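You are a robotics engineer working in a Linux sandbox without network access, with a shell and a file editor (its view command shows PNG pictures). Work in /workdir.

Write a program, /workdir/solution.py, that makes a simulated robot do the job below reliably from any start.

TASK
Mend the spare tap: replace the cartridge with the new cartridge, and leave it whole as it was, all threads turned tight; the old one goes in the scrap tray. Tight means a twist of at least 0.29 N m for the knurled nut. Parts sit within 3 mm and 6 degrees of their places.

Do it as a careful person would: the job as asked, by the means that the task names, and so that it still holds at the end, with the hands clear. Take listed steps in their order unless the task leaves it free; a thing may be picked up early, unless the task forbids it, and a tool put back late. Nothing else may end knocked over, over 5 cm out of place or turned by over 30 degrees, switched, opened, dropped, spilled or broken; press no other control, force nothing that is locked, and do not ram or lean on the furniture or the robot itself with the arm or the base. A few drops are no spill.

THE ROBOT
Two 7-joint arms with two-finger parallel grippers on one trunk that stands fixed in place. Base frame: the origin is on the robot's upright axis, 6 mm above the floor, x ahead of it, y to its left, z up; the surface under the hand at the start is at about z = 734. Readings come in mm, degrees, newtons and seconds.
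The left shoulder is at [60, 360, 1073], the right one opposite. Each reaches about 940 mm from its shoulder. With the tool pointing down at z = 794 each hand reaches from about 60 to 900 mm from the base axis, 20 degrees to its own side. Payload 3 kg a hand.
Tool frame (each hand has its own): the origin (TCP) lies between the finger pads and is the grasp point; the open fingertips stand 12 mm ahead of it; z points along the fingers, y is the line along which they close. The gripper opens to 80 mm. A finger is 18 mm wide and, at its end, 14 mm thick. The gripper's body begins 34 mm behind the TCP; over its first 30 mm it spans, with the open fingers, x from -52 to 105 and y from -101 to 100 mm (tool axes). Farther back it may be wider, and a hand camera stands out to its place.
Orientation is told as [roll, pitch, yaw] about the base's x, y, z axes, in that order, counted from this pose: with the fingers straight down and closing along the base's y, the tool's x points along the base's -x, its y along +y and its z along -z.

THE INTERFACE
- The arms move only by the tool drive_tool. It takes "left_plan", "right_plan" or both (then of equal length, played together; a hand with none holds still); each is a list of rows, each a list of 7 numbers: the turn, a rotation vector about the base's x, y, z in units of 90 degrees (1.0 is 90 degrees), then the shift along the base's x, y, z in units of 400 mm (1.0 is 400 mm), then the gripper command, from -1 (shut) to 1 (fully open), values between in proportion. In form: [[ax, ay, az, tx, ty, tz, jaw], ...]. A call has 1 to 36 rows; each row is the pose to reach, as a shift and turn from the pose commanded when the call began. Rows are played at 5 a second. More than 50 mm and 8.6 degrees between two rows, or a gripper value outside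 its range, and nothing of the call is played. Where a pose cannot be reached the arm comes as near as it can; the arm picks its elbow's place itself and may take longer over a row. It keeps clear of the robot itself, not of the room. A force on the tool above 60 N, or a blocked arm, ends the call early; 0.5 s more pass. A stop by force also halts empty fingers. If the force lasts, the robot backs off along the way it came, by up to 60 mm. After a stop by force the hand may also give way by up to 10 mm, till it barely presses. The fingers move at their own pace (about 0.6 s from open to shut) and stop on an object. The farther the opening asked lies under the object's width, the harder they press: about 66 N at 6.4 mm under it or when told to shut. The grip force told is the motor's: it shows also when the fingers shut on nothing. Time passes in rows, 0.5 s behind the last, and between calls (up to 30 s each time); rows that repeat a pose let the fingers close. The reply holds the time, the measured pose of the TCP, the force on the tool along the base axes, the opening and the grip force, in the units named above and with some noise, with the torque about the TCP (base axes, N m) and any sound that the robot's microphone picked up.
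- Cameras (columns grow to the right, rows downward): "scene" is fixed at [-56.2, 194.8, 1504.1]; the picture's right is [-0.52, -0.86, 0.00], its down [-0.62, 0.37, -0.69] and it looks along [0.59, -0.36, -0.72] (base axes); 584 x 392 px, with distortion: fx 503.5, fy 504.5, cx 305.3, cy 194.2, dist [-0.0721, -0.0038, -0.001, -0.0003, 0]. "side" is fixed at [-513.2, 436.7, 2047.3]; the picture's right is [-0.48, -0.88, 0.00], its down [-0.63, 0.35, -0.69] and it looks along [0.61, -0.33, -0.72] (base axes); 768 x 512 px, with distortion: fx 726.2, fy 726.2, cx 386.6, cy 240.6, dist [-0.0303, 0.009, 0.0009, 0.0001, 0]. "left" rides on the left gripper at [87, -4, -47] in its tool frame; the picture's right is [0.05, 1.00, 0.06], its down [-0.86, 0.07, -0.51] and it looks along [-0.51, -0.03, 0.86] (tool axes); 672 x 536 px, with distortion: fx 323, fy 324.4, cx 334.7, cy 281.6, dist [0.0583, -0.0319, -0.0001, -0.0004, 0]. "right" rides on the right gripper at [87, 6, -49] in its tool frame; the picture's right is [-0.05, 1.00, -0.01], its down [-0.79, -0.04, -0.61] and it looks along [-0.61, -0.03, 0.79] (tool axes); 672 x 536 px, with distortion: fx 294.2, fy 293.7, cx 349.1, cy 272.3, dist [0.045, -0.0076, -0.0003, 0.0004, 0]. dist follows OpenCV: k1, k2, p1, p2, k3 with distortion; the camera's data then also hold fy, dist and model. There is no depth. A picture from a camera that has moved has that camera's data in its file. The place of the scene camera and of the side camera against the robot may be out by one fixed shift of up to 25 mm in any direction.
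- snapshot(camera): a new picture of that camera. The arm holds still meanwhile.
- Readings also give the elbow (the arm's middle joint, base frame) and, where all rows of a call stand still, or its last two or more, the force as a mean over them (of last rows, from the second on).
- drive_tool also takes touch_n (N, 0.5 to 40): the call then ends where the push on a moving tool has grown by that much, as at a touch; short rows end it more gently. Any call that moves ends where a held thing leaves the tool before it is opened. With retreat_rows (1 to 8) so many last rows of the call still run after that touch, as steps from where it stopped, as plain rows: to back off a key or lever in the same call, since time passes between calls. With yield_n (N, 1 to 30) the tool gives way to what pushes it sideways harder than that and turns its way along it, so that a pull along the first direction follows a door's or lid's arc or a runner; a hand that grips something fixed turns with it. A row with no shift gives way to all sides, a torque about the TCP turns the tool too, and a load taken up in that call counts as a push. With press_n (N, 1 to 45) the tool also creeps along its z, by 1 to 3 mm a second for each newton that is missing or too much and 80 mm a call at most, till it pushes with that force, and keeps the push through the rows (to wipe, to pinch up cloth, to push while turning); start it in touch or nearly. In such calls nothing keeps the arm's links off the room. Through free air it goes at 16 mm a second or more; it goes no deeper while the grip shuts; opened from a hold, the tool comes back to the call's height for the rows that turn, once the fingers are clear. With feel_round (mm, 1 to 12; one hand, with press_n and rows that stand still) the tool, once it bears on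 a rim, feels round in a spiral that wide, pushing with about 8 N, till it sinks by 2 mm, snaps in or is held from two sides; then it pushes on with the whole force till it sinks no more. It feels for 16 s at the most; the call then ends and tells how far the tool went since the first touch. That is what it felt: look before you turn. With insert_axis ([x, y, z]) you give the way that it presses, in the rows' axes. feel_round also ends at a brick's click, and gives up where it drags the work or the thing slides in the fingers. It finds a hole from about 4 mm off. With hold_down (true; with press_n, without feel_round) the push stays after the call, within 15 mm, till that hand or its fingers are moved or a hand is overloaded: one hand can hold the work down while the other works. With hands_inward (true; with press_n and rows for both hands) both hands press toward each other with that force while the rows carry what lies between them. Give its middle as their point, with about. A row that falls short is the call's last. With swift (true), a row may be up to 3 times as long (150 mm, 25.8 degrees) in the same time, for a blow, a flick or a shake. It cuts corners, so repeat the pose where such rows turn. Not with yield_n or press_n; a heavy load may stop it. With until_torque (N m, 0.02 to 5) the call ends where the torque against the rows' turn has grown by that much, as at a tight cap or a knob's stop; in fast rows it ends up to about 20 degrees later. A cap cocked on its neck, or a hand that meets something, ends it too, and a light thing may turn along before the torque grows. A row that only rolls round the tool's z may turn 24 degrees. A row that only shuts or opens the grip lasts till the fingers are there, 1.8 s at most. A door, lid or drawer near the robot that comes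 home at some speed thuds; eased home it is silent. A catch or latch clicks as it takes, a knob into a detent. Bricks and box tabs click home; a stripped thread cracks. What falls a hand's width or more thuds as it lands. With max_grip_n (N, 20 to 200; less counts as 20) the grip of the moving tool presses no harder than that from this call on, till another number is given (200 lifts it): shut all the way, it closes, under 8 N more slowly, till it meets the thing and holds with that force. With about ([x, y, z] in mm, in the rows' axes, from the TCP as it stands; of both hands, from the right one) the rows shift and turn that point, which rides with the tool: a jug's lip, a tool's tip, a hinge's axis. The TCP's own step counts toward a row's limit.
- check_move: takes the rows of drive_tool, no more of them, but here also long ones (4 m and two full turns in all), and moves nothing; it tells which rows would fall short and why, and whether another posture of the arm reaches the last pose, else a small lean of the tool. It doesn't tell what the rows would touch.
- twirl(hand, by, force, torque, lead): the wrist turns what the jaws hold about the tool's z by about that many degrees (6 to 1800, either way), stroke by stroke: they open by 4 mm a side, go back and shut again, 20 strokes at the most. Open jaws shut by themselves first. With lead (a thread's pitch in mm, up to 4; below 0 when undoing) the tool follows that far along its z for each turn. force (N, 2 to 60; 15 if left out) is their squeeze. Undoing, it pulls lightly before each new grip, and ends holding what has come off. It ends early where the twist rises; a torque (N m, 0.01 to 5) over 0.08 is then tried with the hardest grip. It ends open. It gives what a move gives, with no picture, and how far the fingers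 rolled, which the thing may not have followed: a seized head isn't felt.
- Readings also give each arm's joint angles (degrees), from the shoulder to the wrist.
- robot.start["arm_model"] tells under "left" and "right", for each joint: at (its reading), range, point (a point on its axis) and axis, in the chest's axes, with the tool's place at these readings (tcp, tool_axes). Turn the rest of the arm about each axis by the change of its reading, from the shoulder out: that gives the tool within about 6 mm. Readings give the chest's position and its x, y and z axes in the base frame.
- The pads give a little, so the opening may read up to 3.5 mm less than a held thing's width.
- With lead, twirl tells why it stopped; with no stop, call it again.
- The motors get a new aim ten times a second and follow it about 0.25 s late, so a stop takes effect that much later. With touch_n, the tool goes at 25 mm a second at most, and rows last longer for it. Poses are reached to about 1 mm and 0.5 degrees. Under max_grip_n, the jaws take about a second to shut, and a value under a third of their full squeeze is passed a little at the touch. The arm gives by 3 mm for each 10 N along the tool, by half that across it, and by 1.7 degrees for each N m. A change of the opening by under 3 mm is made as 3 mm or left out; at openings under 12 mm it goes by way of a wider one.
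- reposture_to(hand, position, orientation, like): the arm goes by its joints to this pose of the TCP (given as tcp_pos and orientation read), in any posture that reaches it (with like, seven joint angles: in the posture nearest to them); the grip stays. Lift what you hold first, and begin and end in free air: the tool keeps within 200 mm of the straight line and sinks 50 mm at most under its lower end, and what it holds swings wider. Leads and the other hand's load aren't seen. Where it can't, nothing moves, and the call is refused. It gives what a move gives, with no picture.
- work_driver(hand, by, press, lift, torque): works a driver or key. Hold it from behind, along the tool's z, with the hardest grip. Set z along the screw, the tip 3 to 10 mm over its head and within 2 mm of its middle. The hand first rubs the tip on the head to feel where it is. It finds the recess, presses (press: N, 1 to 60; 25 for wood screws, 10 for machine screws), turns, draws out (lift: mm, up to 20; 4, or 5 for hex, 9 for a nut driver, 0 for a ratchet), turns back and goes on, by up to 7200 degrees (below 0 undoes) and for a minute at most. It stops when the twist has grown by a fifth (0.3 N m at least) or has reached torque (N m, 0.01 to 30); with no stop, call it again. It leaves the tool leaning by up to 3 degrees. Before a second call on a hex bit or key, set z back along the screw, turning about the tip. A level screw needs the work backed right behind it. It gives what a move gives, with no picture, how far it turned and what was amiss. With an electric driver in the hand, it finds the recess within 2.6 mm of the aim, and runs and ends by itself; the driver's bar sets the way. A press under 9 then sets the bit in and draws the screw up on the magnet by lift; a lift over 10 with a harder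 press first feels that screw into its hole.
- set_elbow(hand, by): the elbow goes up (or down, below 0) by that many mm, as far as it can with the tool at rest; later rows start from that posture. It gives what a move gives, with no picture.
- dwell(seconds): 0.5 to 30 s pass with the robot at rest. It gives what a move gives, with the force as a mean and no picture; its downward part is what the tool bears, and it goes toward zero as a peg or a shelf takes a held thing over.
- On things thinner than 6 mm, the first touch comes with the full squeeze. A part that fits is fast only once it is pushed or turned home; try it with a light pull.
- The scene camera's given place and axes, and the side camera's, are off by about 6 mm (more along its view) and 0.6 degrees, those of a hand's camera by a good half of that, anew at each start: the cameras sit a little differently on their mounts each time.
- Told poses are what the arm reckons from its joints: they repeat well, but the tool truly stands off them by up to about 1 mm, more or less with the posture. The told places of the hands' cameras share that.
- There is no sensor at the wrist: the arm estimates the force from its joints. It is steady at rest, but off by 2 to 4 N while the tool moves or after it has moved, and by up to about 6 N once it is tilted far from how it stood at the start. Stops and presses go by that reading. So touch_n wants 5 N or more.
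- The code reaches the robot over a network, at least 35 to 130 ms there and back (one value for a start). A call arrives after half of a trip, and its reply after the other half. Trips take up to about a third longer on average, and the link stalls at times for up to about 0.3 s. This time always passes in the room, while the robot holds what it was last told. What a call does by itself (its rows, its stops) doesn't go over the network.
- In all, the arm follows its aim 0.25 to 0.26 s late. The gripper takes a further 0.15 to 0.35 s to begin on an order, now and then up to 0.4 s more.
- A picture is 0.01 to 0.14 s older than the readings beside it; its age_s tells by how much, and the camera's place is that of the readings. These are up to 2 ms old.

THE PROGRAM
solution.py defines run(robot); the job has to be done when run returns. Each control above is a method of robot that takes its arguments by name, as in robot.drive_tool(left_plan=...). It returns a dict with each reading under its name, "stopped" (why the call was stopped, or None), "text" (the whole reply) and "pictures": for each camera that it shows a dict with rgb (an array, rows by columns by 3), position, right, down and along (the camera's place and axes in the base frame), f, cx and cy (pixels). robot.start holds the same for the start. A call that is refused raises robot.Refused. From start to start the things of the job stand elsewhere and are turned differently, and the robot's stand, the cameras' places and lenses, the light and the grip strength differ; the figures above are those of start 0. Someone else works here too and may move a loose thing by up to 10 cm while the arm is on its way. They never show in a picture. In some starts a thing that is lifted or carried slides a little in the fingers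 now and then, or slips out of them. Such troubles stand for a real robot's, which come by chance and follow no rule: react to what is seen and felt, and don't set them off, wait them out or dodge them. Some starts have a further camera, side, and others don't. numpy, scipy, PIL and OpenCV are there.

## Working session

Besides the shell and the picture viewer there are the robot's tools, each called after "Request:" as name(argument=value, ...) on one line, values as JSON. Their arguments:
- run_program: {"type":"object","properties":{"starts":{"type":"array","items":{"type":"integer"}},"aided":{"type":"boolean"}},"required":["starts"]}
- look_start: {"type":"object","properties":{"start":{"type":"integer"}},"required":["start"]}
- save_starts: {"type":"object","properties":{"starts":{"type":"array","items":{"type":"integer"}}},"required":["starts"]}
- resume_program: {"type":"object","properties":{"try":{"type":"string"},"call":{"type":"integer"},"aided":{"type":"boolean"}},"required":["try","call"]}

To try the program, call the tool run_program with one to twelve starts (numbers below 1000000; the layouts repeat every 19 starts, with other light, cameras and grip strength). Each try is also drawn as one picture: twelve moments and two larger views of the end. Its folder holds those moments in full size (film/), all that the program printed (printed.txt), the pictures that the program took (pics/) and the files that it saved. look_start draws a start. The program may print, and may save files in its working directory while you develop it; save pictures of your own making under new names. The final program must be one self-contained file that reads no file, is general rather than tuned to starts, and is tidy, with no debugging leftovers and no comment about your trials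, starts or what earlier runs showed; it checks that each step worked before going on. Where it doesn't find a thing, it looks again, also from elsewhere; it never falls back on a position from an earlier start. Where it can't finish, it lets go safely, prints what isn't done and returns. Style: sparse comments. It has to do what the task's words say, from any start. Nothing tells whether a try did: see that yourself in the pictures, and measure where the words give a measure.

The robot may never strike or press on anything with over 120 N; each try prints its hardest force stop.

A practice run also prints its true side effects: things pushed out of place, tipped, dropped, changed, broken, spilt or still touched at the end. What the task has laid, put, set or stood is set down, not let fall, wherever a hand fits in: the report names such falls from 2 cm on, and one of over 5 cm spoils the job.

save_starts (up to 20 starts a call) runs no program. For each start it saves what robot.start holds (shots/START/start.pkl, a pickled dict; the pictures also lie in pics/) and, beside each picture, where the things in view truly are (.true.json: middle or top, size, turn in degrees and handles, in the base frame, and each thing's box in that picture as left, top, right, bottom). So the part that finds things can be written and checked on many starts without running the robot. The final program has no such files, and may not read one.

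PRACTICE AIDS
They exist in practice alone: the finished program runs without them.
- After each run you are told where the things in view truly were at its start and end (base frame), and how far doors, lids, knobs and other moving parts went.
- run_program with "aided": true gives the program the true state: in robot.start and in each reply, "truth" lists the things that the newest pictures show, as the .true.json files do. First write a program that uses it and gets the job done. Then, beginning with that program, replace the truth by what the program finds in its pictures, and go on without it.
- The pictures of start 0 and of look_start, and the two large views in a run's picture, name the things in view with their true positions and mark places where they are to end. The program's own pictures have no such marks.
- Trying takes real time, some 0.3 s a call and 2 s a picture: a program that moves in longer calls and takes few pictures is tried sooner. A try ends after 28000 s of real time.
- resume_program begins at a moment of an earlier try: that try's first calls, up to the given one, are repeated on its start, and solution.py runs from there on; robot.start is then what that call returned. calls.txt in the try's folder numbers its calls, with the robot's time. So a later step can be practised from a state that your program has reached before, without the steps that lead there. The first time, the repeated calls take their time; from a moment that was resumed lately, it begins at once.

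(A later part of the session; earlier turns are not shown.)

```bash
cd /workdir && cat src/d_job.py | tail -n +331
```

```text
    def set_down(self, floor):
        """Lowers the held part till it rests, and lets go."""
        hand = self.hand
        hand.move(z=floor + 20 - self.base(hand.rot)[2], step=10, hold=1)
        self.measure_hold()
        for force in (6, 8, 10):
            touched = not hand.move(z=floor - 10 - self.base(hand.rot)[2], step=2.5, touch_n=force)
            if self.foot[2] < floor + 3:
                break
        if not touched or self.foot[2] > floor + 12:
            self.bench.room[apart(self.bench.mat, self.foot) < 40] = 0
            raise Mishap('it did not come to rest')
        self.bench.places[self.held] = self.load
        self.laid.add(self.held)
        self.release()

    def free_spot(self, lean, shun):
        """Where to put the held part: the old cartridge in the tray if this hand gets there, else on the mat."""
        hand, bench, part = self.hand, self.bench, self.held
        hands = [hand] + [self.helper] * (part is OLD) + [self.fitter]
        for spots, merit in [bench.tray_spots(hand)] * (part is OLD) + [bench.mat_spots(hands, part, shun)]:
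            for spot, yaw in bench.best_spots(spots, merit, hands, part, self.hold, lean, bench.gape(self.width)):
                if hand.can_reach(spot - self.base(turned(yaw, *lean)), yaw, lean):
                    return spot, yaw
        raise Mishap('there is no room to put it down')

    def park(self, lean=PLUMB, shun=None):
        for _ in range(4):
            spot, yaw = self.free_spot(lean, shun)
            tcp, tray = spot - self.base(turned(yaw, *lean)), self.bench.tray
            self.fly(tcp, yaw, tcp[2] + 50, lean)
            if self.bench.in_tray(spot) and lean == PLUMB:
                self.find_tray(self.tray_looks())
            if apart(tray.pos, self.bench.tray.pos) < 8 and abs(self.hand.yaw - yaw) < 1:
                return self.set_down(spot[2])
        raise Mishap('the tray did not stay in its place')

    def lift(self, part):
        """Takes a part as it lies with either hand. Gives the lean to put it down with, or None if it is hemmed in."""
        bench, hands = self.bench, [self.fitter, self.helper]
        if part is OLD and not len(bench.tray_spots(self.fitter)[0]):
            hands.reverse()
        for hand, (grip, width, lean) in product(hands, bench.leaning_grasps(part)):
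            yaw, slant = angles(grip.rot)
            stale = any(other is hand and abs(grip.rot - old.rot).max() < 0.2 and apart(grip.pos, old.pos) < 15
                        for other, old in self.tried)
            if stale or not hand.can_face(grip.pos, yaw) or hand.spare_reach(grip.place(200 * Z)) < 0:
                continue
            self.tried.append((hand, grip))
            self.use(hand)
            yaw, start = hand.nearest_yaw(grip.pos, yaw), grip.place(55 * Z)
            if hand.can_reach(grip.pos, yaw, slant) and hand.can_reach(start, yaw, slant):
                self.fly(start, yaw, start[2], slant, bench.gape(width, TIGHT_PLAY))
                self.grasp(part, bench.places[part], grip.pos, yaw, width, TIGHT_PLAY)
                hand.back_off(55, step=8)
                self.tried.clear()
                return lean
        return None

    def shift(self, part):
        """Puts a part in a better place, standing if there is room for that, or else clears a neighbour away."""
        pose, places = self.bench.places[part], self.bench.places
        for other in sorted(places, key=lambda other: apart(places[other].pos, pose.pos)):
            if other is part or (other is not OLD and apart(self.find(other).pos, pose.pos) < 150):
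                lean = self.lift(other)
                if lean:
                    return self.park(lean, None if other is part else pose)
        raise Mishap('neither hand can get at it')

    def pick(self, part):
        bench = self.bench
        for _ in range(6):
            if self.find(part).tilt <= 6 and part is NEW:
                self.find_rib()
            yaw = bench.grip_yaw(self.hand, part)
            if yaw is not None:
                break
            self.shift(part)
        else:
            raise Mishap('it could not be stood up')
        pose, up = bench.places[part], bench.grip_height(part) * Z
        self.fly(pose.pos, yaw, (pose.pos + up)[2] + 45, jaw=bench.gape(part.width))
        pose = search(part.shape, bench.scale, [self.hand.look()], [pose], 10, spins=[Z] * bool(part.core))
        if pose.score < SEEN:
            raise Mishap('it was no longer there')
        turn = wrap(pose.yaw - yaw) * bool(part.core)
        turn = 90 * round(turn / 90) if part is NEW else turn
        self.grasp(part, Pose(pose.pos, turned(yaw + turn)), pose.pos + up, yaw)
        self.hand.back_off(30, step=10)

    # Working on the tap

    def strokes(self):
        middle = np.mean(self.hand.yaw_range(self.bench.tap.pos))
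        return middle - 120, middle + 120

    def regrip(self, z, yaw):
        self.hand.go(z=z)
        self.hand.go(jaw=NUT.width * self.bench.scale + 14, hold=3)
        self.hand.go(self.bench.tap.pos, z, yaw, PLUMB, hold=1)
        self.clamp(NUT)

    def unscrew(self):
        """Turns the nut back under a light pull till it lifts."""
        hand, axis = self.hand, self.bench.tap.pos
        low, high = self.strokes()
        for _ in range(10):
            start, slack = hand.pos[2], hand.aim[2]
            hand.go(axis, slack + 4.5)
            for yaw in np.linspace(low, high, 4)[1:]:
                lead = PITCH * (yaw - low) / 360
                hand.go(axis, slack + 4.5 + lead, yaw)
                if hand.pos[2] > start + lead + 2:
                    hand.move(z=slack + lead + 9, step=1.5, hold=1)
                    if hand.pos[2] > start + lead + 5:
                        return
            self.regrip(slack + lead, low)
        raise Mishap('it did not come loose')

    def take_off(self, part, pose):
        hand, bench = self.hand, self.bench
        yaw = self.strokes()[0] if part is NUT else wrap(pose.yaw)
        self.grasp(part, pose, pose.pos + bench.grip_height(part) * Z, yaw)
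        if part is NUT:
            self.unscrew()
        hand.go(z=hand.aim[2] + 28, step=2.5)
        hand.go(z=max(hand.aim[2], self.safe_height([hand.aim])), step=15, hold=1)
        expected = self.hold.pos
        self.measure_hold()
        if self.hold.tilt < 1.5:
            self.offsets.append(np.clip(self.hold.pos[0] - expected[0], -2, 2))

    def over_tap(self, gap):
        """The TCP, yaw and lean that hold the part upright over its seat."""
        bench, hold = self.bench, self.hold
        entry = at(bench.tap.pos, bench.level(NECK_TOP if self.held is NEW else STEM_TOP) + gap)
        yaw, lean = angles(bench.tap.rot @ hold.rot.T)
        yaw = self.strokes()[1] if self.held is NUT else self.hand.nearest_yaw(entry, yaw)
        lean = lean if hold.tilt > 1.5 else PLUMB
        return entry - turned(yaw, *lean) @ (hold.pos - np.mean(self.offsets) * X), yaw, lean

    def put_on(self):
        """Brings the held part over the tap and lowers it onto its seat."""
        hand, part = self.hand, self.held
        seat, slack = self.bench.level(part.seat), {NUT: 7.0, NEW: 3.0, RING: 2.5}.get(part, 5.0)
        tcp, yaw, lean = self.over_tap(14)
        self.fly(tcp, yaw, tcp[2], lean)
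        self.measure_hold()
        tcp, yaw, lean = self.over_tap(6)
        hand.settle(tcp, yaw, lean=lean)
        for ahead, aside, turn in NUDGES:
            tcp, yaw, lean = self.over_tap(0)
            hand.move(tcp + turned(yaw) @ (ahead, aside, 0), None, yaw + turn * bool(part.core), lean)
            hand.move(z=seat - self.hold.pos[2] - 9, step=3, touch_n=part.push)
            if part is NEW and self.load.pos[2] < self.bench.level(NECK_TOP) - 2:
                self.bear_down(seat - self.hold.pos[2] + 0.5)
            if self.load.pos[2] > seat + slack or not self.gripping:
                self.measure_hold()
            if self.load.pos[2] < seat + slack:
                return
            hand.move(z=hand.aim[2] + 3)
        raise Mishap('it did not go on')

    def bear_down(self, z):
        """Pushes on to a height with growing force, till the part snaps in or no fit would need more."""
        hand = self.hand
        while hand.pos[2] > z and hand.push < 51 and 'snap' not in hand.sounds:
            if not hand.move(z=hand.aim[2] - 2, hold=1):
                break
        hand.move(z=hand.pos[2])

    def screw_on(self):
        """Turns the nut down till the twist is well over what is asked, or the pads slip on it twice running."""
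        hand, twist = self.hand, 0.0
        low, high = self.strokes()
        if hand.lean != PLUMB:
            self.regrip(hand.aim[2], high)
        hand.move(z=hand.aim[2] - 2.5)
        for _ in range(10):
            if not hand.move(self.bench.tap.pos, hand.aim[2] - 1, low, until_torque=0.5):
                for yaw in np.arange(hand.yaw, max(hand.yaw - 20, low - 10), -1.2)[1:]:
                    if not hand.move(yaw=yaw, hold=2) or hand.twist > 2.7 * TIGHT:
                        break
            if hand.twist > 2.7 * TIGHT or min(twist, hand.twist) > 1.3 * TIGHT:
                return hand.twist
            twist = hand.twist
            self.regrip(hand.pos[2], high)
        raise Mishap('it did not come tight')

    def press(self, part):
        """Pushes a loosely set part home with the fingertips."""
        hand, seat = self.hand, self.bench.seat(part)
        top = seat.pos[2] + part.height * self.bench.scale + FINGERTIPS
        hand.settle(at(seat.pos, hand.aim[2]), hand.yaw, lean=PLUMB, jaw=20 if part is DOME else 0)
        hand.go(hold=4)
        hand.move(z=top + 2, step=4, hold=1, touch_n=15)
        self.bear_down(top - 6)
        hand.move(z=hand.aim[2] + 25, step=5)
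        hand.go(jaw=self.bench.gape(part.width))

    def sits_home(self, part):
        pose = self.on_tap(part)
        if pose is None:
            return False
        slack = 0.9 if part in (DOME, HANDLE) and 'snap' not in self.hand.sounds else 1.8
        return pose.pos[2] - self.seats[OLD if part is NEW else part] < slack

    # The steps

    def remove(self, part):
        if part in self.bench.places:
            return
        pose = self.on_tap(part)
        if pose:
            self.seats.setdefault(part, pose.pos[2])
            self.take_off(part, pose)
            self.park()
        elif part is not OLD or OLD not in self.seats:
            self.find(part)

    def scrap(self):
        for _ in range(5):
            pose = self.find(OLD)
            self.find_tray(self.tray_looks())
            if OLD in self.laid and self.bench.in_tray(pose.place(OLD.middle), 36):
                return
            self.shift(OLD)
        raise Mishap('it is not in the tray')

    def fit(self, part):
        self.remove(part)
        self.pick(part)
        self.hand.sounds = ''
        self.put_on()
        if part is NUT:
            print(f'The nut is tightened with {self.screw_on():.2f} N m.')
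        self.release()
        if (part in (DOME, HANDLE) and 'snap' not in self.hand.sounds) or (part is NEW and not self.sits_home(part)):
            self.press(part)
        if not self.sits_home(part):
            raise Mishap('it does not sit in its place')

    def recover(self):
        """Empties the hand and draws it back."""
        hand, part = self.hand, self.held
        if not (part and self.gripping):
            self.held = None
            hand.move(jaw=max(hand.jaw, hand.opening + 15), hold=3)
            hand.back_off(40, step=10)
        elif apart(self.foot, self.bench.tap.pos) < 12 and self.foot[2] < self.bench.stack(part)[:, 2].max() - 4:
            self.release()
        else:
            self.park(hand.lean)

    def give_up(self):
        with suppress(Mishap):
            self.recover()
        if self.held:
            self.hand.move(z=self.bench.level(0), step=5, touch_n=8)
            self.release()

    def persist(self, words, step, *args):
        """Whether the step worked within a few attempts."""
        for attempt in range(8):
            try:
                if attempt:
                    self.recover()
                step(*args)
                return True
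            except Mishap as mishap:
                print(f'Trying to {words}: {mishap}.')
        self.give_up()
        return False

    def steps(self):
        return [('find the tap, the tray and the new cartridge', self.survey),
                *((f'take off the {part.name}', self.remove, part) for part in (HANDLE, DOME, NUT, RING, OLD)),
                ('put the old cartridge in the scrap tray', self.scrap),
                *((f'fit the {part.name}', self.fit, part) for part in (NEW, RING, NUT, DOME, HANDLE)),
                ('see that the old cartridge is still in the tray', self.scrap)]


def run(robot):
    job = Job(robot)
    undone = [words for words, *_ in job.steps()]
    try:
        for words, step, *args in job.steps():
            if job.persist(words, step, *args):
                undone.remove(words)
            elif step != job.scrap:
                break
    except (Stuck, Mishap, robot.Refused) as trouble:
        print(f'Stopped: {trouble}.')
        with suppress(Mishap, robot.Refused):
            job.give_up()
    with suppress(Mishap, robot.Refused):
        job.hand.stow()
    print(f'Not done: {"; ".join(undone)}.' if undone else 'The tap is mended.')
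```

```bash
cd /workdir && cat src/c_bench.py
```

```text
class Bench:
    """What is known of the table, and the choices that follow from it."""

    def __init__(self, tap, scale):
        self.tap, self.scale = tap, scale
        self.tray = self.neutral = self.mat = self.room = None
        self.cloud = np.zeros((0, 3))
        self.places = {}

    def level(self, height):
        return self.tap.pos[2] + height * self.scale

    def seat(self, part):
        return Pose(at(self.tap.pos, self.level(part.seat)), self.tap.rot)

    def grip_height(self, part):
        return max(part.grip * self.scale, FINGERTIPS + 1.4, (STEM_TOP - part.seat) * self.scale - 30)

    def gape(self, width, play=PLAY):
        return min(width * self.scale + play, 80)

    def in_tray(self, point, half=42):
        return abs((point - self.tray.pos) @ self.tray.rot)[:2].max() < half

    def floors(self, spot):
        """The points under a spot on which a part may rest."""
        beyond = (abs((spot - self.tap.pos) @ self.tap.rot)[:2] / self.scale - (45, 59)).max()
        heights = [TRAY_FLOOR * self.in_tray(spot)] + [PLATE_TOP] * int(beyond < 15)
        return [at(spot, self.level(height)) for height in heights]

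    def stood(self, pose):
        floor = min(self.floors(pose.pos), key=lambda point: abs(point[2] - pose.pos[2]))
        return Pose(floor, turned(pose.yaw))

    def note_surroundings(self, views):
        cloud = np.unique(np.round(point_cloud(views) / 6) * 6, axis=0)
        cloud = cloud[cKDTree(cloud).query_ball_point(cloud, 22, return_length=True) >= 4]
        keep = (abs((cloud - self.tap.pos) @ self.tap.rot + 40 * X)[:, :2] - (115, 75)).max(1) > 0
        keep &= (cloud[:, 2] > self.level(28)) & (apart(cloud, self.tap.pos) < 750)
        for pose, radius, height in ((self.tray, 80, 45), (self.places[NEW], 35, 100)):
            keep &= (apart(cloud, pose.pos) > radius) | (cloud[:, 2] > self.level(height))
        self.cloud = np.unique(np.round(cloud[keep] / 12) * 12, axis=0)

    def stack(self, but=None):
        """Points of the tap's body and of the parts that are on it."""
        points = [hoop(27, height) for height in (20, 40, 60, 80)] + [hoop(21, NECK_TOP)]
        points += [part.bulk + part.seat * Z for part in (HANDLE, DOME, NUT, *CARTRIDGES)
                   if part not in self.places and part is not but]
        return self.tap.place(self.scale * np.vstack(points))

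    def loose(self, but=None):
        return [pose.place(self.scale * part.bulk) for part, pose in self.places.items() if part is not but]

    def taken(self, part, pose):
        """Whether another part is known to lie where this pose would put the part."""
        middle = pose.place(self.scale * part.middle)
        return any(apart(place.place(self.scale * other.middle), middle) < 22
                   for other, place in self.places.items() if other is not part)

    def obstacles(self, but=None):
        plate = lattice(spread(45, 11), spread(60, 12), [PLATE_TOP])
        spout = [string((-30, y, z), (-132, y, z)) for y in (-11, 11) for z in (55, 82)]
        things = [self.tap.place(self.scale * np.vstack([plate, *spout])), self.stack(but), self.cloud]
        if self.tray:
            rim = lattice(spread(48, 12), spread(48, 12), [TRAY_TOP])
            things.append(self.tray.place(rim[abs(rim[:, :2]).max(1) > 40]))
            if OLD not in self.places and but is not OLD:
                things.append(self.tray.place(OLD.bulk + TRAY_FLOOR * Z))
        return np.vstack(things + self.loose(but))

    def base(self, part, hold, rot):
        """From the TCP to the point that would rest on a table under the middle of a held part."""
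        return at(rot @ hold.place(self.scale * part.middle), (hold.place(self.scale * part.bulk) @ rot[2]).min())

    def tray_spots(self, hand):
        """Points of the tray's floor, each with a merit."""
        spots = self.tray.place(lattice(spread(15, 5), spread(15, 5), [TRAY_FLOOR]))
        spots = spots[hand.spare_reach(spots) > -5]
        return spots, 20 * np.minimum(hand.spare_reach(spots), 5) - 3 * apart(spots, self.tray.pos)

    def mat_spots(self, hands, part, shun=None):
        """Bare points of the mat that the hands reach, each with a merit."""
        reach = np.min([hand.spare_reach(self.mat) for hand in hands], 0)
        merit = 0.5 * np.minimum(self.room, 50) + np.minimum(reach, 90) - apart(self.mat, self.tap.pos)
        if shun:
            merit += 5 * np.minimum(apart(self.mat, shun.pos), 170)
        usable = (self.room > part.radius * self.scale + 6) & (reach > 10)
        return self.mat[usable], merit[usable]

    def best_spots(self, spots, merit, hands, part, hold, lean, gape):
        """Spots and yaws with room for a held part and the open hand, the best first."""
        obstacles = self.obstacles(part)
        near, choices = cKDTree(obstacles[obstacles[:, 2] < self.level(100), :2]), []
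        for yaw in np.linspace(*hands[0].yaw_range(self.tap.pos), 21)[2:-2] if len(spots) else ():
            rot = turned(yaw, *lean)
            tcps = spots - self.base(part, hold, rot)
            margin = near.query((tcps[:, None] + hold.place(self.scale * part.bulk[::2]) @ rot.T)[..., :2])[0].min(1)
            gap = np.minimum(margin - 3, clearance(obstacles, tcps, rot, gape))
            gap = np.minimum(gap, near.query(spots[:, :2])[0] - part.radius * self.scale - 3)
            axis = rot @ hold.rot[:, 2]
            later = turned(bearing(axis), 50) if axis[2] < 0.5 else turned(yaw)
            later_gap = np.minimum(clearance(obstacles, tcps, later, gape), hands[-1].spare_reach(tcps + 200 * later[:, 2]))
            worth = (merit + 40 * np.minimum(gap, 12) + 10 * np.minimum(later_gap, 12) + 2 * np.minimum(margin, 25)
                     - 0.1 * abs(yaw - hands[0].yaw))
            if gap[worth.argmax()] > 1:
                choices.append((worth.max(), spots[worth.argmax()], yaw))
        return [choice[1:] for choice in sorted(choices, key=lambda choice: -choice[0])]

    def grip_yaw(self, hand, part):
        """The yaw at which to take a standing part straight from above, or None."""
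        pose = self.places[part]
        if pose.tilt > 6 or hand.spare_reach(pose.pos) < 0:
            return None
        if part in CARTRIDGES:
            turns = [(quarter + off, 4 * abs(off) + 200 * (not hand.can_face(self.tap.pos, self.tap.yaw + quarter)))
                     for quarter in (0, 90, -90, 180) for off in spread(24, 12)]
        else:
            turns = [(turn, abs(turn) * (part is HANDLE)) for turn in spread(45 if part is HANDLE else 180, 15)]
            turns += [(180 + turn, 60 + abs(turn)) for turn in spread(45, 15)]
        obstacles, choices = self.obstacles(part), []
        for turn, cost in turns:
            yaw = hand.nearest_yaw(pose.pos, pose.yaw + turn)
            gap = clearance(obstacles, pose.pos + self.grip_height(part) * Z, turned(yaw), self.gape(part.width))[0]
            fits = part is not HANDLE or hand.can_face(self.tap.pos, self.tap.yaw + turn)
            if gap > 1 and fits and hand.can_face(pose.pos, pose.yaw + turn):
                choices.append((25 * min(gap, 8) - cost - 0.1 * abs(wrap(turn)), yaw))
        return max(choices)[1] if choices else None

    def leaning_grasps(self, part):
        """Grasps across a part as it lies, with their width and the lean that best stands it up; the best first."""
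        pose = self.places[part]
        obstacles = np.vstack([self.obstacles(part)] + [pose.place(self.scale * LEVER)] * (part is HANDLE))
        obstacles = obstacles[np.argsort(apart(obstacles, pose.pos))[:900]]
        body, floor = pose.place(self.scale * part.bulk), self.floors(pose.pos)[0][2]
        leans = lattice(spread(60, 4), spread(32, 4))[:, :2]
        ups = np.array([turned(0, *lean)[2] for lean in leans])
        bottoms = {width: gripper_bottom(ups, self.gape(width)) for _, width in part.girths}
        sides = heading(np.array([80, -80]) if part is HANDLE else spread(180, 10))

        def options(rot, gain):
            for (height, width), back in product(part.girths, (0, 4, 8)):
                tcp, gape = pose.place(self.scale * height * Z) + back * rot[:, 2], self.gape(width, TIGHT_PLAY)
                gap = tcp[2] + gripper_bottom(rot[2], gape)[0] - floor
                tcp[2] += max(1.3 - gap, 0)
                held = (body - tcp) @ rot
                later = bottoms[width] - (held @ ups.T).min(0)
                worth = np.where(later > 0.5, gain + 6 * np.minimum(later, 4), -np.inf)
                under_palm = (held[:, 2] - 10 * (abs(held[:, 0]) > 25)).max() < 31
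                if back - gap < min(0.3 * width, 8.5) and np.isfinite(worth.max()) and under_palm:
                    room = clearance(obstacles, tcp, rot, gape)[0]
                    ease = 8 * min(gap, 3) + (6 * min(room, 7) if room > 1 else 100 * room - 600)
                    if room > -7:
                        yield (worth.max() + ease - 0.3 * back ** 2 + 0.5 * width,
                               Pose(tcp, rot), width, tuple(leans[worth.argmax()]))

        choices = []
        for turn, tip in product(spread(180, 15)[1:], spread(180, 5)[1:]):
            rot = pose.rot @ turned(turn, tip)
            if rot[2, 2] > 0.38:
                inner = ups @ rot.T @ pose.rot
                standing, lying = angle_of(inner[:, 2]), angle_of((inner @ sides.T).max(1))
                gain = np.where(standing < part.safe_tilt, 300 - 4 * standing, np.where(lying < 20, -3 * lying, -np.inf))
                gain -= 0.3 * abs(leans).sum(1) + 0.3 * angle_of(rot[2, 2]) + 40 * abs(rot[2, 1])
                choices += sorted(options(rot, gain), key=lambda option: -option[0])[:1]
        return [choice[1:] for choice in sorted(choices, key=lambda choice: -choice[0])]
```

```bash
cd /workdir && cat src/a_vision.py
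```

```text
"""Strips a mixer tap, swaps its cartridge and builds it up again.

Lengths are in mm, angles in degrees. Sizes are nominal and multiplied by the scale seen on the tap.
A yaw is the way a hand faces; a part has the yaw of a hand whose camera is on its lever or rib side.
"""
from contextlib import suppress
from dataclasses import dataclass
from functools import cached_property, reduce
from itertools import chain, combinations, product

import cv2
import numpy as np
from scipy.optimize import least_squares, minimize
from scipy.spatial import cKDTree
from scipy.spatial.transform import Rotation

X, Y, Z = np.eye(3)


def unit(v):
    return v / np.maximum(np.linalg.norm(v, axis=-1, keepdims=True), 1e-9)


def wrap(angle, span=360.0):
    return (angle + span / 2) % span - span / 2


def heading(yaw):
    a = np.radians(yaw)
    return np.stack([np.cos(a), np.sin(a), 0 * a], -1)


def bearing(v):
    return np.degrees(np.arctan2(v[1], v[0]))


def angle_of(cosine):
    return np.degrees(np.arccos(np.clip(cosine, -1, 1)))


def turned(yaw, pitch=0.0, roll=0.0):
    return Rotation.from_euler('ZYX', [yaw, pitch, roll], degrees=True).as_matrix()


def angles(rot):
    yaw, *lean = Rotation.from_matrix(rot).as_euler('ZYX', degrees=True)
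    return yaw, tuple(lean)


def at(xy, z):
    return np.array([xy[0], xy[1], z], float)


def apart(a, b):
    return np.linalg.norm(np.asarray(a)[..., :2] - np.asarray(b)[..., :2], axis=-1)


def spread(half, step):
    n = int(half / step)
    return step * np.arange(-n, n + 1)


def lattice(xs, ys, zs=(0.0,)):
    return np.stack(np.meshgrid(xs, ys, zs, indexing='ij'), -1).reshape(-1, 3).astype(float)


def hoop(radius, height):
    return radius * heading(np.arange(0, 360, 22.5)) + height * Z


def string(a, b):
    return np.linspace(a, b, 2 + int(np.linalg.norm(np.subtract(b, a)) / 8))


@dataclass
class Pose:
    pos: np.ndarray
    rot: np.ndarray
    score: float = 0.0

    @property
    def yaw(self):
        return bearing(self.rot[:, 1]) - 90

    @property
    def tilt(self):
        return angle_of(self.rot[2, 2])

    def place(self, points):
        return self.pos + points @ self.rot.T

    def swung(self, point, turn):
        spin = cv2.Rodrigues(np.radians(turn))[0]
        return Pose(point + spin @ (self.pos - point), spin @ self.rot)


def finest(poses):
    return max(poses, key=lambda pose: pose.score)


class View:
    """A picture of a hand camera. mount is the shared correction of that camera's place and axes."""

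    def __init__(self, picture, mount):
        self.picture, self.rgb, self.mount = picture, np.ascontiguousarray(picture['rgb'], np.uint8), mount
        self.told_eye = np.array(picture['position'], float)
        self.told_axes = np.column_stack([picture['right'], picture['down'], picture['along']])
        self.f = picture['f']
        self.lens = np.array([[self.f, 0, picture['cx']], [0, picture.get('fy', self.f), picture['cy']], [0, 0, 1]])
        self.dist = np.array(picture.get('dist', np.zeros(5)), float)

    @property
    def eye(self):
        return self.told_eye + self.told_axes @ self.mount[:3]

    @property
    def axes(self):
        return self.told_axes @ cv2.Rodrigues(np.radians(self.mount[3:]))[0]

    def project(self, points):
        local = ((points - self.eye) @ self.axes).astype(np.float32)
        depth = np.maximum(local[..., 2], 1)
        x, y = local[..., 0] / depth, local[..., 1] / depth
        k1, k2, p1, p2 = self.dist[:4].tolist()
        r2 = np.minimum(x * x + y * y, 2.5)
        gain = 1 + r2 * (k1 + k2 * r2) + 2 * (p1 * y + p2 * x)
        (fx, _, cx), (_, fy, cy) = self.lens[:2].tolist()
        return np.stack([(x * gain + p2 * r2) * fx + cx, (y * gain + p1 * r2) * fy + cy], -1)

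    def rays(self, pixels):
        flat = cv2.undistortPoints(np.asarray(pixels, float).reshape(-1, 1, 2), self.lens, self.dist)[:, 0]
        return unit(np.column_stack([flat, np.ones(len(flat))])) @ self.axes.T

    def read(self, image, points):
        """Values of an image at rows by columns of points in the room; nan outside the picture."""
        return cv2.remap(image, self.project(points), None, cv2.INTER_LINEAR, borderValue=(np.nan,) * 4)

    @cached_property
    def coarse(self):
        halved = {key: self.picture[key] / 2 for key in ('f', 'fy', 'cx', 'cy') if key in self.picture}
        return View(dict(self.picture, rgb=cv2.pyrDown(self.rgb), **halved), self.mount)

    @cached_property
    def smooth(self):
        return cv2.GaussianBlur(self.rgb.astype(np.float32), (0, 0), 0.7)

    @cached_property
    def tone(self):
        """Logarithms of brightness, of red over green and of blue over green."""
        r, g, b = cv2.split(np.log(cv2.GaussianBlur(self.smooth, (0, 0), 0.8) + 4))
        return cv2.merge([(r + g + b) / 3, r - g, b - g])

    @cached_property
    def edges(self):
        """Doubled-angle gradient, of length near 1 on the crest of any clear edge."""
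        gx, gy = cv2.Scharr(self.smooth, -1, 1, 0), cv2.Scharr(self.smooth, -1, 0, 1)
        energy = (gx * gx + gy * gy).sum(2)
        crest = cv2.dilate(energy, np.ones((5, 5))) + 5 * float(np.percentile(energy, 35)) + 1
        return cv2.merge([(gx * gx - gy * gy).sum(2) / crest, (2 * gx * gy).sum(2) / crest])

    @cached_property
    def features(self):
        grey = cv2.cvtColor(self.rgb, cv2.COLOR_RGB2GRAY)
        grey = cv2.convertScaleAbs(grey, alpha=200 / max(np.percentile(grey, 95), 1))
        spots, marks = cv2.SIFT_create(3000, contrastThreshold=0.012).detectAndCompute(grey, None)
        return np.array([spot.pt for spot in spots]) - 0.25, marks


class Shape:
    """The edges of a thing standing on its origin, each with the normals of the faces that show it."""

    def __init__(self, gap=1.5):
        self.gap, self.points, self.walls = gap, np.zeros((0, 4, 3)), []

    def add(self, *columns):
        self.points = np.vstack([self.points, np.stack(np.broadcast_arrays(*columns), 1)])
        return self

    def rim(self, radius, height, face, wall=True, side=0.0):
        angles = np.linspace(0, 360, max(18, int(6.3 * radius / self.gap)), endpoint=False)
        out = heading(angles)
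        return self.add(radius * out + height * Z + side * Y, heading(angles + 90), face * Z, wall * out)

    def wall(self, radius, low, high):
        self.walls += [(radius, h) for h in np.arange(low + 1, high - 0.5, self.gap)]
        return self

    def line(self, a, b, face, other):
        a, b = np.array(a, float), np.array(b, float)
        return self.add(np.linspace(a, b, 3 + int(np.linalg.norm(b - a) / self.gap))[1:-1], unit(b - a), face, other)

    def slab(self, half_x, half_y, height, face=1):
        for out, along in ((half_x * X, half_y * Y), (half_y * Y, half_x * X)):
            for middle in (height * Z + out, height * Z - out):
                self.line(middle - along, middle + along, face * Z, face * Z)
        return self

    def post(self, half, low, high):
        for x, y in ((1, 1), (1, -1), (-1, 1), (-1, -1)):
            self.line((x * half, y * half, low), (x * half, y * half, high), x * X, y * Y)
        return self.slab(half, half, high)

    def outline(self, eye):
        facing = np.einsum('nkj,nj->nk', self.points[:, 2:], unit(eye - self.points[:, 0]))
        shown = self.points[facing.max(1) > 0.08]
        radius, height = np.reshape(self.walls, (-1, 2)).T
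        swing = angle_of(radius / max(np.hypot(*eye[:2]), 1e-6))
        limbs = [(radius[:, None] * heading(bearing(eye) + way * swing) + height[:, None] * Z)[swing > 20]
                 for way in (1, -1)]
        return np.vstack([shown[:, 0], *limbs]), np.vstack([shown[:, 1], np.tile(Z, (2 * len(limbs[0]), 1))])


def agreement(shape, scale, views, pos, rot, shifts=np.zeros((1, 3))):
    """How well the pictures' edges follow the shape at each shift from a pose; about 0.6 for a match."""
    total, count = 0.0, 0
    for view in views:
        points, along = shape.outline((view.eye - pos) @ rot / scale)
        points = pos + scale * points @ rot.T
        u, v = unit(view.project(points + 0.5 * along @ rot.T) - view.project(points)).T
        normals = np.column_stack([v * v - u * u, -2 * u * v]).ravel()
        if len(points):
            found = view.read(view.edges, points + shifts[:, None])
            total = total + np.nan_to_num(found).reshape(len(shifts), -1) @ normals
            count += len(points)
    return total / max(count, 1) + np.zeros(len(shifts))


def refine(shape, scale, views, pose, ways=(X, Y), spins=()):
    """The best pose nearby, free to shift along ways and to turn about spins."""
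    def moved(x):
        turn = np.radians(3 * x[len(ways):] @ np.reshape(spins, (-1, 3)))
        return pose.pos + x[:len(ways)] @ np.array(ways), cv2.Rodrigues(turn)[0] @ pose.rot

    n = len(ways) + len(spins)
    best = minimize(lambda x: -agreement(shape, scale, views, *moved(x))[0], np.zeros(n), method='Nelder-Mead',
                    options=dict(initial_simplex=0.6 * np.eye(n + 1, n, -1), xatol=0.03, fatol=1e-3))
    return Pose(*moved(best.x), -best.fun)


def search(shape, scale, views, starts, reach, rise=0.0, spins=(), keep=4):
    """The best pose within reach (sideways) and rise (upright) of any of the starting poses."""
    found = []
    for start in starts:
        step = 1.3 * np.mean([np.linalg.norm(start.pos - view.eye) / view.f for view in views])
        tile = min(reach, 48.0)
        shifts = lattice(spread(tile, step), spread(tile, step), spread(rise, step))
        tiles = spread(reach + tile - 1, 2 * tile) if reach > tile else [0.0]
        for middle in start.pos + lattice(tiles, tiles):
            for some in np.array_split(shifts, 1 + len(shifts) // 4000):
                scores = agreement(shape, scale, views, middle, start.rot, some)
                found.append(Pose(middle + some[scores.argmax()], start.rot, scores.max()))
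    found.sort(key=lambda pose: -pose.score)
    ways = [X, Y] * bool(reach) + [Z] * bool(rise)
    return finest(refine(shape, scale, views, pose, ways, spins) for pose in found[:keep])


def all_round(pose, step, half=180):
    return [Pose(pose.pos, turned(yaw) @ pose.rot) for yaw in spread(half, step)]


def point_cloud(views):
    """Points of textured surfaces, triangulated between all pairs of pictures."""
    cloud = [np.zeros((0, 3))]
    for a, b in combinations([view for view in views if len(view.features[0]) > 1], 2):
        matches = cv2.BFMatcher().knnMatch(a.features[1], b.features[1], k=2)
        pairs = np.array([(m.queryIdx, m.trainIdx) for m, n in matches if m.distance < 0.85 * n.distance])
        if not len(pairs):
            continue
        pa, pb = a.features[0][pairs[:, 0]], b.features[0][pairs[:, 1]]
        ra, rb, base = a.rays(pa), b.rays(pb), b.eye - a.eye
        cross = np.cross(ra, rb)
        sine2 = np.maximum((cross ** 2).sum(1), 1e-9)
        da, db = ((np.cross(base, ray) * cross).sum(1) / sine2 for ray in (rb, ra))
        meet = abs(cross @ base) / np.sqrt(sine2) < 0.004 * np.hypot(da, db)
        good = meet & (sine2 > 0.01) & (np.minimum(da, db) > 100) & (np.maximum(da, db) < 900) & (apart(pa, pb) > 3)
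        cloud.append((a.eye + ra * da[:, None])[good])
    return np.vstack(cloud)


def hub_shape():
    return Shape().rim(16.85, 26, 1).rim(2.1, 26.1, 1, False, 3.96).rim(2.1, 26.1, 1, False, -3.96)


def handle_shape():
    shape = hub_shape().rim(20.7, 22, 1).wall(20.7, 0, 22).rim(20.7, 0, -1, False).slab(5, 5, 0, -1)
    for side, (half, root, face) in product((1, -1), ((6.5, 23.7, Z), (7.75, 22.4, Z), (7.75, 19.5, -Z))):
        shape.line((-24, side * half, root), (-82, side * half, root + 8.45), face, unit(face + 0.5 * side * Y))
    return shape.line((-85.5, -6, 31.5), (-85.5, 6, 31.5), Z, -Z)


def barrel_shape():
    shape = Shape().rim(17.2, 0.5, -1).wall(17.2, 0, 37.5).rim(17.1, 38, 1)
    return shape.rim(11.9, 39, 0).wall(11.8, 39, 49).rim(11.7, 49.3, 1)


def cartridge_shape():
    shape = barrel_shape().post(4.25, 50, 77)
    for y in (3.45, -3.45):
        shape.line((-19.9, y, 13.5), (-19.9, y, 35), -X, -X)
    return shape.line((-19.9, -3.4, 13.5), (-19.9, 3.4, 13.5), -X, -X)


def cup_shape(hole, height, brim, brim_height, radius, bore):
    shape = Shape().rim(hole, height, 1, False).rim(brim, brim_height, 1).wall(radius, 0, 0.92 * brim_height)
    return shape.rim(radius, 0, -1).rim(bore, 0, -1, False)


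@dataclass(eq=False)
class Part:
    name: str
    seat: float  # height of its foot over the table when it is fitted
    height: float
    radius: float
    width: float  # between the jaws
    grip: float  # height of the grasp over its foot
    shape: Shape
    core: Shape = None  # the nearly round piece of a part that goes on one way only
    squeeze: float = 200.0
    push: float = 7.0

    @property
    def middle(self):
        return min(self.height / 2, 24) * Z

    @property
    def girths(self):
        """Heights over its foot at which it can be grasped, with its width there."""
        if self in CARTRIDGES:
            return [(20, 34.4), (30, 34.4), (self.grip, self.width)]
        return [(height, self.width) for height in np.linspace(5, self.grip, 3)]

    @property
    def safe_tilt(self):
        """A tilt from which it surely falls back onto its foot."""
        return 0.6 * bearing((self.middle[2], self.radius))

    @cached_property
    def bulk(self):
        """Points that span the surface."""
        if self in CARTRIDGES:
            return np.vstack([hoop(17.5, 0), hoop(17.5, 19), hoop(17.5, 38), hoop(12, 50), hoop(6, 64), hoop(6, 77)])
        hoops = [hoop(self.radius, share * self.height) for share in (0, 0.45, 0.9)]
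        return np.vstack(hoops + [hoop(0.8 * self.radius, self.height)] + [LEVER] * (self is HANDLE))

    @property
    def stances(self):
        """The pitch and roll of each way that it can rest on a table."""
        if self is HANDLE:
            return [(0, 0), (-24, 0), (3.6, 180), (-10, 90), (-10, -90)]
        return [(0, 0), (90, 0)] + [(0, 180)] * (self in (DOME, NUT))

    @property
    def leans(self):
        """Tilts that it may have against the plate or the tray."""
        return (66, 74, 82) if self in CARTRIDGES else () if self is HANDLE else (20, 35, 50, 70)


HANDLE = Part('handle', 128.5, 26, 20.7, 40.25, 18, handle_shape(), hub_shape(), push=10)
DOME = Part('dome', 79.6, 48, 26.5, 52.2, 37, cup_shape(8.75, 48, 24.75, 45.9, 26.5, 24.7), push=10)
NUT = Part('nut', 82.4, 36.3, 23.5, 47, 29, cup_shape(12.4, 36.3, 22.5, 36.2, 23.5, 21), push=8)
RING = Part('ring', 106, 8.7, 17.3, 33.6, 6, cup_shape(13.1, 8.7, 17.3, 8.7, 17.3, 13.1), squeeze=30)
OLD = Part('old cartridge', 67.5, 77, 17.2, 9, 66, cartridge_shape(), barrel_shape(), push=22)
NEW = Part('new cartridge', 67.5, 77, 17.2, 9, 66, cartridge_shape(), barrel_shape(), push=22)
CARTRIDGES = (OLD, NEW)
LEVER = np.vstack([string((-24, y, z), (-85, y, z + 8.6)) for y in (-8, 8) for z in (17, 23.7)])
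PLATE = Shape(4.0).slab(44.3, 59, 19.1)
TRAY = Shape(3.0).slab(47.5, 47.5, 23.5)
PLATE_TOP, NECK_TOP, STEM_TOP, HUB_TOP = 19.1, 92.0, 144.5, 154.5
TRAY_FLOOR, TRAY_TOP = 3.5, 24.0
PITCH, TIGHT = 1.5, 0.29


class Chart:
    """The tones that some pictures show on a level square, as maps of the same grid."""
    CELL = 3.0

    def __init__(self, views, middle, half, images=None):
        cells = spread(half, self.CELL)
        self.points = (middle + lattice(cells, cells)).reshape(len(cells), len(cells), 3)
        images = images or [view.tone for view in views]
        self.tones = np.ma.masked_invalid([view.read(image, self.points) for view, image in zip(views, images)])

    def tint(self, weights, neutral):
        return np.ma.median((self.tones - neutral).dot(np.array(weights, float)), 0).filled(0).astype(np.float32)

    def blobs(self, tint, radius, count):
        """The middles of the patches of about that radius that stand out most from their surroundings."""
        inner, outer = (cv2.GaussianBlur(tint, (0, 0), k * radius / self.CELL) for k in (0.6, 1.2))
        strength = inner - outer
        peaks = (strength == cv2.dilate(strength, np.ones((9, 9)))) & (strength > 0.01)
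        return self.points[peaks][np.argsort(-strength[peaks])[:count]]


def table_height(cloud):
    levels = cloud[(cloud[:, 2] > 640) & (cloud[:, 2] < 840), 2]
    if len(levels) < 20:
        return None
    busiest = levels[(abs(levels - levels[:, None]) < 3).sum(1).argmax()]
    return np.median(levels[abs(levels - busiest) < 5])


def likely_handles(views, middle):
    """Poses that the handle may have over a wooden plate, the likeliest first."""
    chart = Chart(views, middle + PLATE_TOP * Z, 480)
    warmth = chart.tint((0, 1, -1), np.ma.median(chart.tones.reshape(-1, 3), 0))
    starts = [Pose(at(spot, middle[2] + HANDLE.seat), np.eye(3)) for spot in chart.blobs(warmth.clip(-0.1, 0.5), 55, 8)]
    return sorted((search(HANDLE.core, 1, views, [start], 40, 18) for start in starts), key=lambda pose: -pose.score)


def mat_round(views, tap, scale):
    """The mat's tone, its bare points, and how far each lies from anything that isn't mat."""
    chart = Chart(views, tap.pos, 320)
    beyond = (abs((chart.points - tap.pos) @ tap.rot)[..., :2] / scale - (45, 59)).max(-1)
    border = (beyond > 15) & (beyond < 70)
    usual = np.ma.median(chart.tones[:, border], 1)
    off = chart.tones - usual[:, None, None]
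    alike = (off[..., 0] > -0.5) & (off[..., 0] < 0.25) & (np.ma.hypot(off[..., 1], off[..., 2]) < 0.09)
    bare = (alike.mean(0).filled(0) > 0.45).astype(np.uint8)
    bare = cv2.morphologyEx(cv2.medianBlur(bare, 3), cv2.MORPH_OPEN, np.ones((7, 7)))
    labels = cv2.connectedComponents(bare)[1]
    bare &= np.isin(labels, labels[border & (beyond < 40)])
    room = chart.CELL * cv2.distanceTransform(bare, cv2.DIST_L2, 5)
    return np.ma.median(usual, 0).filled(0), chart.points[::3, ::3].reshape(-1, 3), room[::3, ::3].ravel()


def see_tray(views, middle, neutral):
    """The likeliest pose of the red scrap tray."""
    chart = Chart(views, middle + TRAY_TOP / 2 * Z, 450)
    red = cv2.morphologyEx(chart.tint((0, 1, 0), neutral), cv2.MORPH_CLOSE, np.ones((15, 15)))
    poses = [Pose(middle, np.eye(3))]
    for spot in chart.blobs(np.clip(red - 0.35, 0, 0.5), 50, 4):
        starts = all_round(Pose(at(spot, middle[2]), np.eye(3)), 3, 45)
        pose = finest(search(TRAY, scale, views, starts, 26, spins=[Z], keep=2) for scale in 1 + spread(0.05, 0.025))
        inside = abs((chart.points - pose.pos) @ pose.rot)[..., :2].max(-1) < 42
        if (red[inside] > 0.43).mean() > 0.4:
            poses.append(pose)
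    return finest(poses)


def blue_spots(views, middle, neutral):
    chart = Chart(views, middle + 25 * Z, 420)
    blue = np.sort((chart.tones - neutral).dot(np.array([0, -1.0, 1])).filled(0), 0)
    return chart.blobs(blue[-(len(views) + 1) // 2:].mean(0).clip(0, None), 20, 4)


def changed_spots(before, after, middle, known):
    """Where pairs of pictures from the same places differ, apart from the known things."""
    changes = []
    for old, new in zip(before, after):
        change = new.tone - old.tone
        change = np.clip(abs(change - np.median(change, (0, 1))).max(2) / 0.15 - 0.4, 0, 1)
        for points in known:
            cv2.fillConvexPoly(change, cv2.convexHull(new.project(points).astype(np.int32)), np.nan)
        changes.append(change)
    chart = Chart(after, middle, 640, changes)
    votes = chart.tones.sum(0).filled(0) / (chart.tones.count(0) + 0.5)
    return chart.blobs(votes.astype(np.float32) ** 2, 22, 5)


def see_standing(part, scale, views, near, reach):
    starts = all_round(near, 30, 75 * (part is HANDLE))
    pose = search(part.core or part.shape, scale, views, starts, reach, spins=[Z] * (part is HANDLE))
    if part.core:
        whole = search(part.shape, scale, views, all_round(pose, 3), 0.5, spins=[Z], keep=8)
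        return Pose(whole.pos, whole.rot, max(pose.score, whole.score))
    return pose


def see_part(part, scale, views, spots):
    """The pose of a part that rests in any way near one of some spots, or leans on something there."""
    def fit(stance):
        rest, centre = turned(0, *stance), (part.bulk.min(0) + part.bulk.max(0)) / 2
        height = -scale * ((part.bulk - centre) @ rest[2]).min()
        yaws = spread(180 * (part is HANDLE or stance[0] % 180 > 0), 6 if part.core else 10)
        starts = [Pose(spot + height * Z - scale * turned(yaw) @ rest @ centre, turned(yaw) @ rest)
                  for spot in spots for yaw in yaws]
        spins = [Z] * (len(yaws) > 1)
        pose = search(part.shape, scale, [view.coarse for view in views], starts, 48 if part is HANDLE else 34, spins=spins)
        rolls = [pose.swung(pose.pos, roll * pose.rot[:, 2]) for roll in spread(180 * (part in CARTRIDGES), 10)]
        return search(part.shape, scale, views, rolls, 3, spins=spins)

    resting = [fit(stance) for stance in part.stances]
    leaning = finest(refine(part.shape, scale, views, pose, (X, Y, Z), (X, Y, Z))
                     for pose in resting + [fit((tilt, 0)) for tilt in part.leans])
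    return leaning if leaning.score > 1.25 * finest(resting).score else finest(resting)


def see_askew(part, scale, views, near):
    """The pose of a part that hangs in any way near a pose."""
    middle = near.place(scale * part.middle)
    starts = [near] + [near.swung(middle, tilt * heading(way)) for tilt in (10, 22) for way in range(0, 360, 30)]
    pose = search(part.shape, scale, [view.coarse for view in views], starts, 12, 18, (X, Y, Z))
    return refine(part.shape, scale, views, pose, (X, Y, Z), (X, Y, Z))


def see_held(part, scale, view, load, pivot):
    """The pose of a part between the fingers, where it may have slid down or swung about the pivot's direction."""
    rough = search(part.core or part.shape, scale, [view], [Pose(load.pos - 4 * Z, load.rot)], 6, 11)
    starts, spins = all_round(rough, 1.5, 12 * (part is HANDLE)), [Z] * (part is HANDLE)
    slid = search(part.shape, scale, [view], starts, 0.4, 0.4, spins)
    shoulder = rough.place(scale * min(part.height, 38) * Z)
    starts = [start.swung(shoulder, tip * pivot) for start in starts for tip in spread(15, 1.5)]
    swung = search(part.shape, scale, [view], starts, 1.2, 1.2, spins + [pivot])
    return swung if swung.score > 1.2 * slid.score else slid


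def blueness(view, points, neutral):
    return np.nan_to_num((view.read(view.tone, points[None]) - neutral) @ (0, -1, 1)).mean()


def rib_contrast(view, pose, scale, neutral):
    """How much of the blue of the new cartridge's barrel is missing where the pose puts the rib."""
    def blue(turn, radius):
        return blueness(view, pose.place(scale * (np.arange(19, 31)[:, None] * Z - radius * heading(turn))), neutral)

    flanks = min(blue(-35, 17.2), blue(35, 17.2))
    return (flanks - blue(0, 19.9)) / max(flanks, 0.3)
```

```bash
cd /workdir && cat dev/build.sh && cat dev/drops.py && cat dev/wrap.py && ls runs | tail -30 && df -h /workdir | tail -1
```

```text
#!/bin/bash
# build.sh [extra files] : dev build with logging;  build.sh final : the tidy program alone
cd /workdir
if [ "$1" = final ]; then cat src/[a-z]_*.py > solution.py; else
( cat src/[a-z]_*.py; echo; echo "_TRACE_JOB='find_tap map_table measure_hold on_tap take_off set_down find pick put_on screw_on scrap fit park inspect shift press recover remove'.split()
_TRACE_TOP='see_standing see_part table_height likely_handles see_tray rib_contrast changed_spots'.split()"; cat dev/wrap.py "$@" ) > solution.py; fi
python3 -c "import ast;ast.parse(open('solution.py').read())" && wc -l solution.py

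# ---- dev only: lets parts fall in mid-carry, to practise the recovery
def _install_drops(parts, rate):
    rng = np.random.default_rng(int(sum(_R[0].start['left_tcp_pos']) * 10 + _R[0].start['pictures']['left']['f'] * 10) + _SEED)
    todo = {p: rng.choice(['park', 'put_on']) for p in parts if rng.random() < rate}
    if OLD in todo: todo[OLD] = 'park'
    if NEW in todo: todo[NEW] = 'put_on'
    fly = Job.fly
    def _fly(self, xy, yaw, z=None, lean=PLUMB, jaw=None):
        caller = _sys._getframe(1).f_code.co_name
        if self.held and todo.get(self.held) == caller and lean == PLUMB:
            del todo[self.held]
            h = self.hand
            goal = np.r_[at(xy, h.aim[2]), yaw, lean]
            top = self.safe_height(np.linspace(h.aim, goal, 12))
            u, w = rng.random(), rng.random()
            if w < 0.35 and caller == 'put_on':
                h.go(z=h.aim[2] + u * (top - h.aim[2]), step=25); rest = dict(z=h.aim[2] + 30)
            elif w < 0.35:
                h.go(xy, top, yaw, step=22); h.go(z=top + u * (z + 30 - top), step=22); rest = dict(z=h.aim[2] - 10)
            else:
                u = 0.8 * u
                h.go(z=top, step=25)
                a, b = (h.aim + k * (goal - h.aim) for k in (u * 0.9, u * 0.9 + 0.25))
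                h.go(a[:2], top, a[3], step=22); rest = dict(xy=b[:2], yaw=b[3])
            _log('  ** DROP', self.held.name, caller, _fmt(self.foot - self.bench.tap.pos))
            h.move(lean=(rng.normal(0, _TIP), rng.normal(0, _TIP / 2)))
            h.move(jaw=h.opening + 14, step=8, hold=1, **rest)
            h.move(jaw=0, lean=PLUMB, hold=6)
            raise Mishap('DROP')
        return fly(self, xy, yaw, z, lean, jaw)
    Job.fly = _fly
_plain = _run
def _run(robot):
    _install_drops(_PARTS, _RATE)
    _plain(robot)


# ---- dev instrumentation (not part of the final program)
import pickle as _pk, sys as _sys, traceback as _tb, time as _time
_NAMES = {'mixer handle': 'handle', 'cover dome': 'dome', 'knurled nut': 'nut', 'thrust ring': 'ring', 'cartridge': 'old', 'new cartridge': 'new', 'scrap tray': 'tray', 'spare tap leaflet': 'leaflet'}
def _log(*a):
    with open('log.txt', 'a') as f: f.write(' '.join(str(x) for x in a) + '\n')
def _fmt(x):
    if isinstance(x, Pose):
        tilt = np.degrees(np.arccos(np.clip(x.rot[2, 2], -1, 1)))
        return f"<{np.round(x.pos, 1).tolist()} y{wrap(x.yaw):.1f}" + (f" t{tilt:.0f}" if tilt > 1.5 else '') + f" s{x.score:.2f}>"
    if isinstance(x, Part): return x.name
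    if isinstance(x, Hand): return x.side
    if isinstance(x, np.ndarray): return str(np.round(x, 1).tolist()) if x.size < 7 else f'arr{x.shape}'
    if isinstance(x, (float, np.floating)): return f'{x:.2f}'
    if isinstance(x, (list, tuple)): return '[' + ' '.join(_fmt(y) for y in x[:4]) + ']'
    if isinstance(x, (View, Shape, Job)): return ''
    return str(x)[:40]
def _where():
    out, f = [], _sys._getframe(2)
    while f:
        if isinstance(f.f_locals.get('self'), Job) and not f.f_code.co_name.startswith(('_', '<')): out.append(f.f_code.co_name)
        f = f.f_back
    out = [n for n in out if n not in ('fly', 'look_at', 'look_round')]
    return out[0] if out else '-'
class _Robot:
    def __init__(s, robot):
        s.r, s.start, s.Refused, s.n, s.truth, s.last = robot, robot.start, robot.Refused, 0, {}, robot.start
        s.note(robot.start)
    def note(s, r):
        ch = []
        for t in r.get('truth') or []:
            n = _NAMES.get(t['name'])
            if n:
                o = s.truth.get(n)
                if o is None or (o['centre'], o['yaw'], o['tilt']) != (t['centre'], t['yaw'], t['tilt']):
                    ch.append(f"{n}:{[int(v) for v in t['centre']]} y{wrap(t['yaw'] + 90):.0f} t{t['tilt']}")
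                s.truth[n] = t
        return ch
    def __getattr__(s, name):
        def call(**kw):
            s.n += 1
            l = getattr(s.r, name)(**kw)
            if name == 'check_move': return l
            s.last = l
            extra = [x.replace('the force on the tool changed by as much as was asked', 'TOUCH').split('; the comm')[0][:110] for x in l['text'].split('\n') if not x.startswith(('time', 'left_', 'right_', 'chest', 'left joints', 'right joints'))]
            for h in ('left', 'right'):
                if h + '_plan' in kw or kw.get('hand') == h:
                    _log(f"{s.n} {h[0]} {_where()} t={l['time']} p={l[h+'_tcp_pos']} o={l[h+'_orientation']} F={l[h+'_wrist_force']} Tz={l[h+'_ft_torque'][2]} j={[round(a) for a in l[h+'_joint angles']]} w={l[h+'_opening']} g={l[h+'_grasp_force']:.0f}".replace(', ', ','), *extra, *s.note(l))
            return l
        return call
    def snapshot(s, camera):
        s.n += 1
        r = s.r.snapshot(camera=camera)
        w = _where()
        _log(s.n, 'look', w, *s.note(r))
        q = dict(r['pictures'][camera]); rgb = q.pop('rgb')
        q.update(truth=dict(s.truth), tcp=s.last.get(camera + '_tcp_pos'), ori=s.last.get(camera + '_orientation'), side=camera, png=cv2.imencode('.png', np.ascontiguousarray(rgb[..., ::-1]))[1])
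        _pk.dump(q, open(f'{s.n:03d}_{w}.pkl', 'wb'))
        return r
def _trace(owner, name):
    fn = owner[name] if isinstance(owner, dict) else getattr(owner, name)
    def traced(*a, **k):
        try: r = fn(*a, **k)
        except Exception as e:
            if not getattr(e, 'told', 0):
                e.told = 1; _log('  !!', name, *map(_fmt, a), repr(e))
            raise
        j = a[0] if a and isinstance(a[0], Job) else None
        more = ''
        if name == 'measure_hold': more = _fmt(j.held) + _fmt(j.hold)
        b = j and j.bench
        if name == 'find_tap' and r: more = f'{_fmt(b.tap)} scale {b.scale:.3f} mount {np.round(j.hand.mount, 2)}'
        if name == 'on_tap' and r: more = f'dz {r.pos[2] - b.level(a[1].seat):.1f}'
        if name == 'map_table':
            _pk.dump({k: (dict(pos=v.pos, rot=v.rot) if isinstance(v, Pose) else v) for k, v in dict(tap=b.tap, tray=b.tray, new=b.places.get(NEW), scale=b.scale, mount=j.hand.mount, neutral=b.neutral, mat=b.mat, room=b.room, cloud=b.cloud).items()}, open('state.pk', 'wb'))
        _log('  >', name, *map(_fmt, a), '=', _fmt(r) if r is not None else '', more)
        return r
    if isinstance(owner, dict): owner[name] = traced
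    else: setattr(owner, name, traced)
for _n in _TRACE_JOB:
    if hasattr(Job, _n): _trace(Job, _n)
for _n in _TRACE_TOP:
    if _n in globals(): _trace(globals(), _n)
_print = print
def print(*a):
    _log('  PRINT', *a)
    if not str(a[0]).startswith(('Trying', 'The nut')): _print(*[str(x)[:600].split(';')[0] for x in a])
_run, _R = run, []
def run(robot):
    _R.append(_Robot(robot))
    try: _run(_R[0])
    except Exception:
        print(_tb.format_exc()[-500:])
    print('calls', _R[0].n, 't', _R[0].last['time'], 'cpu', round(_time.process_time()))
023_start23
023_start26
023_start27
023_start28
023_start29
023_start30
023_start31
023_start32
024_start33
024_start34
024_start35
024_start36
024_start37
024_start38
024_start39
024_start40
024_start41
024_start42
024_start43
024_start44
025_start42
026_start42
027_start42
027_start45
027_start46
027_start47
027_start48
027_start49
027_start50
027_start51
/dev/vda        252G  7.7G   74G  10% /
```

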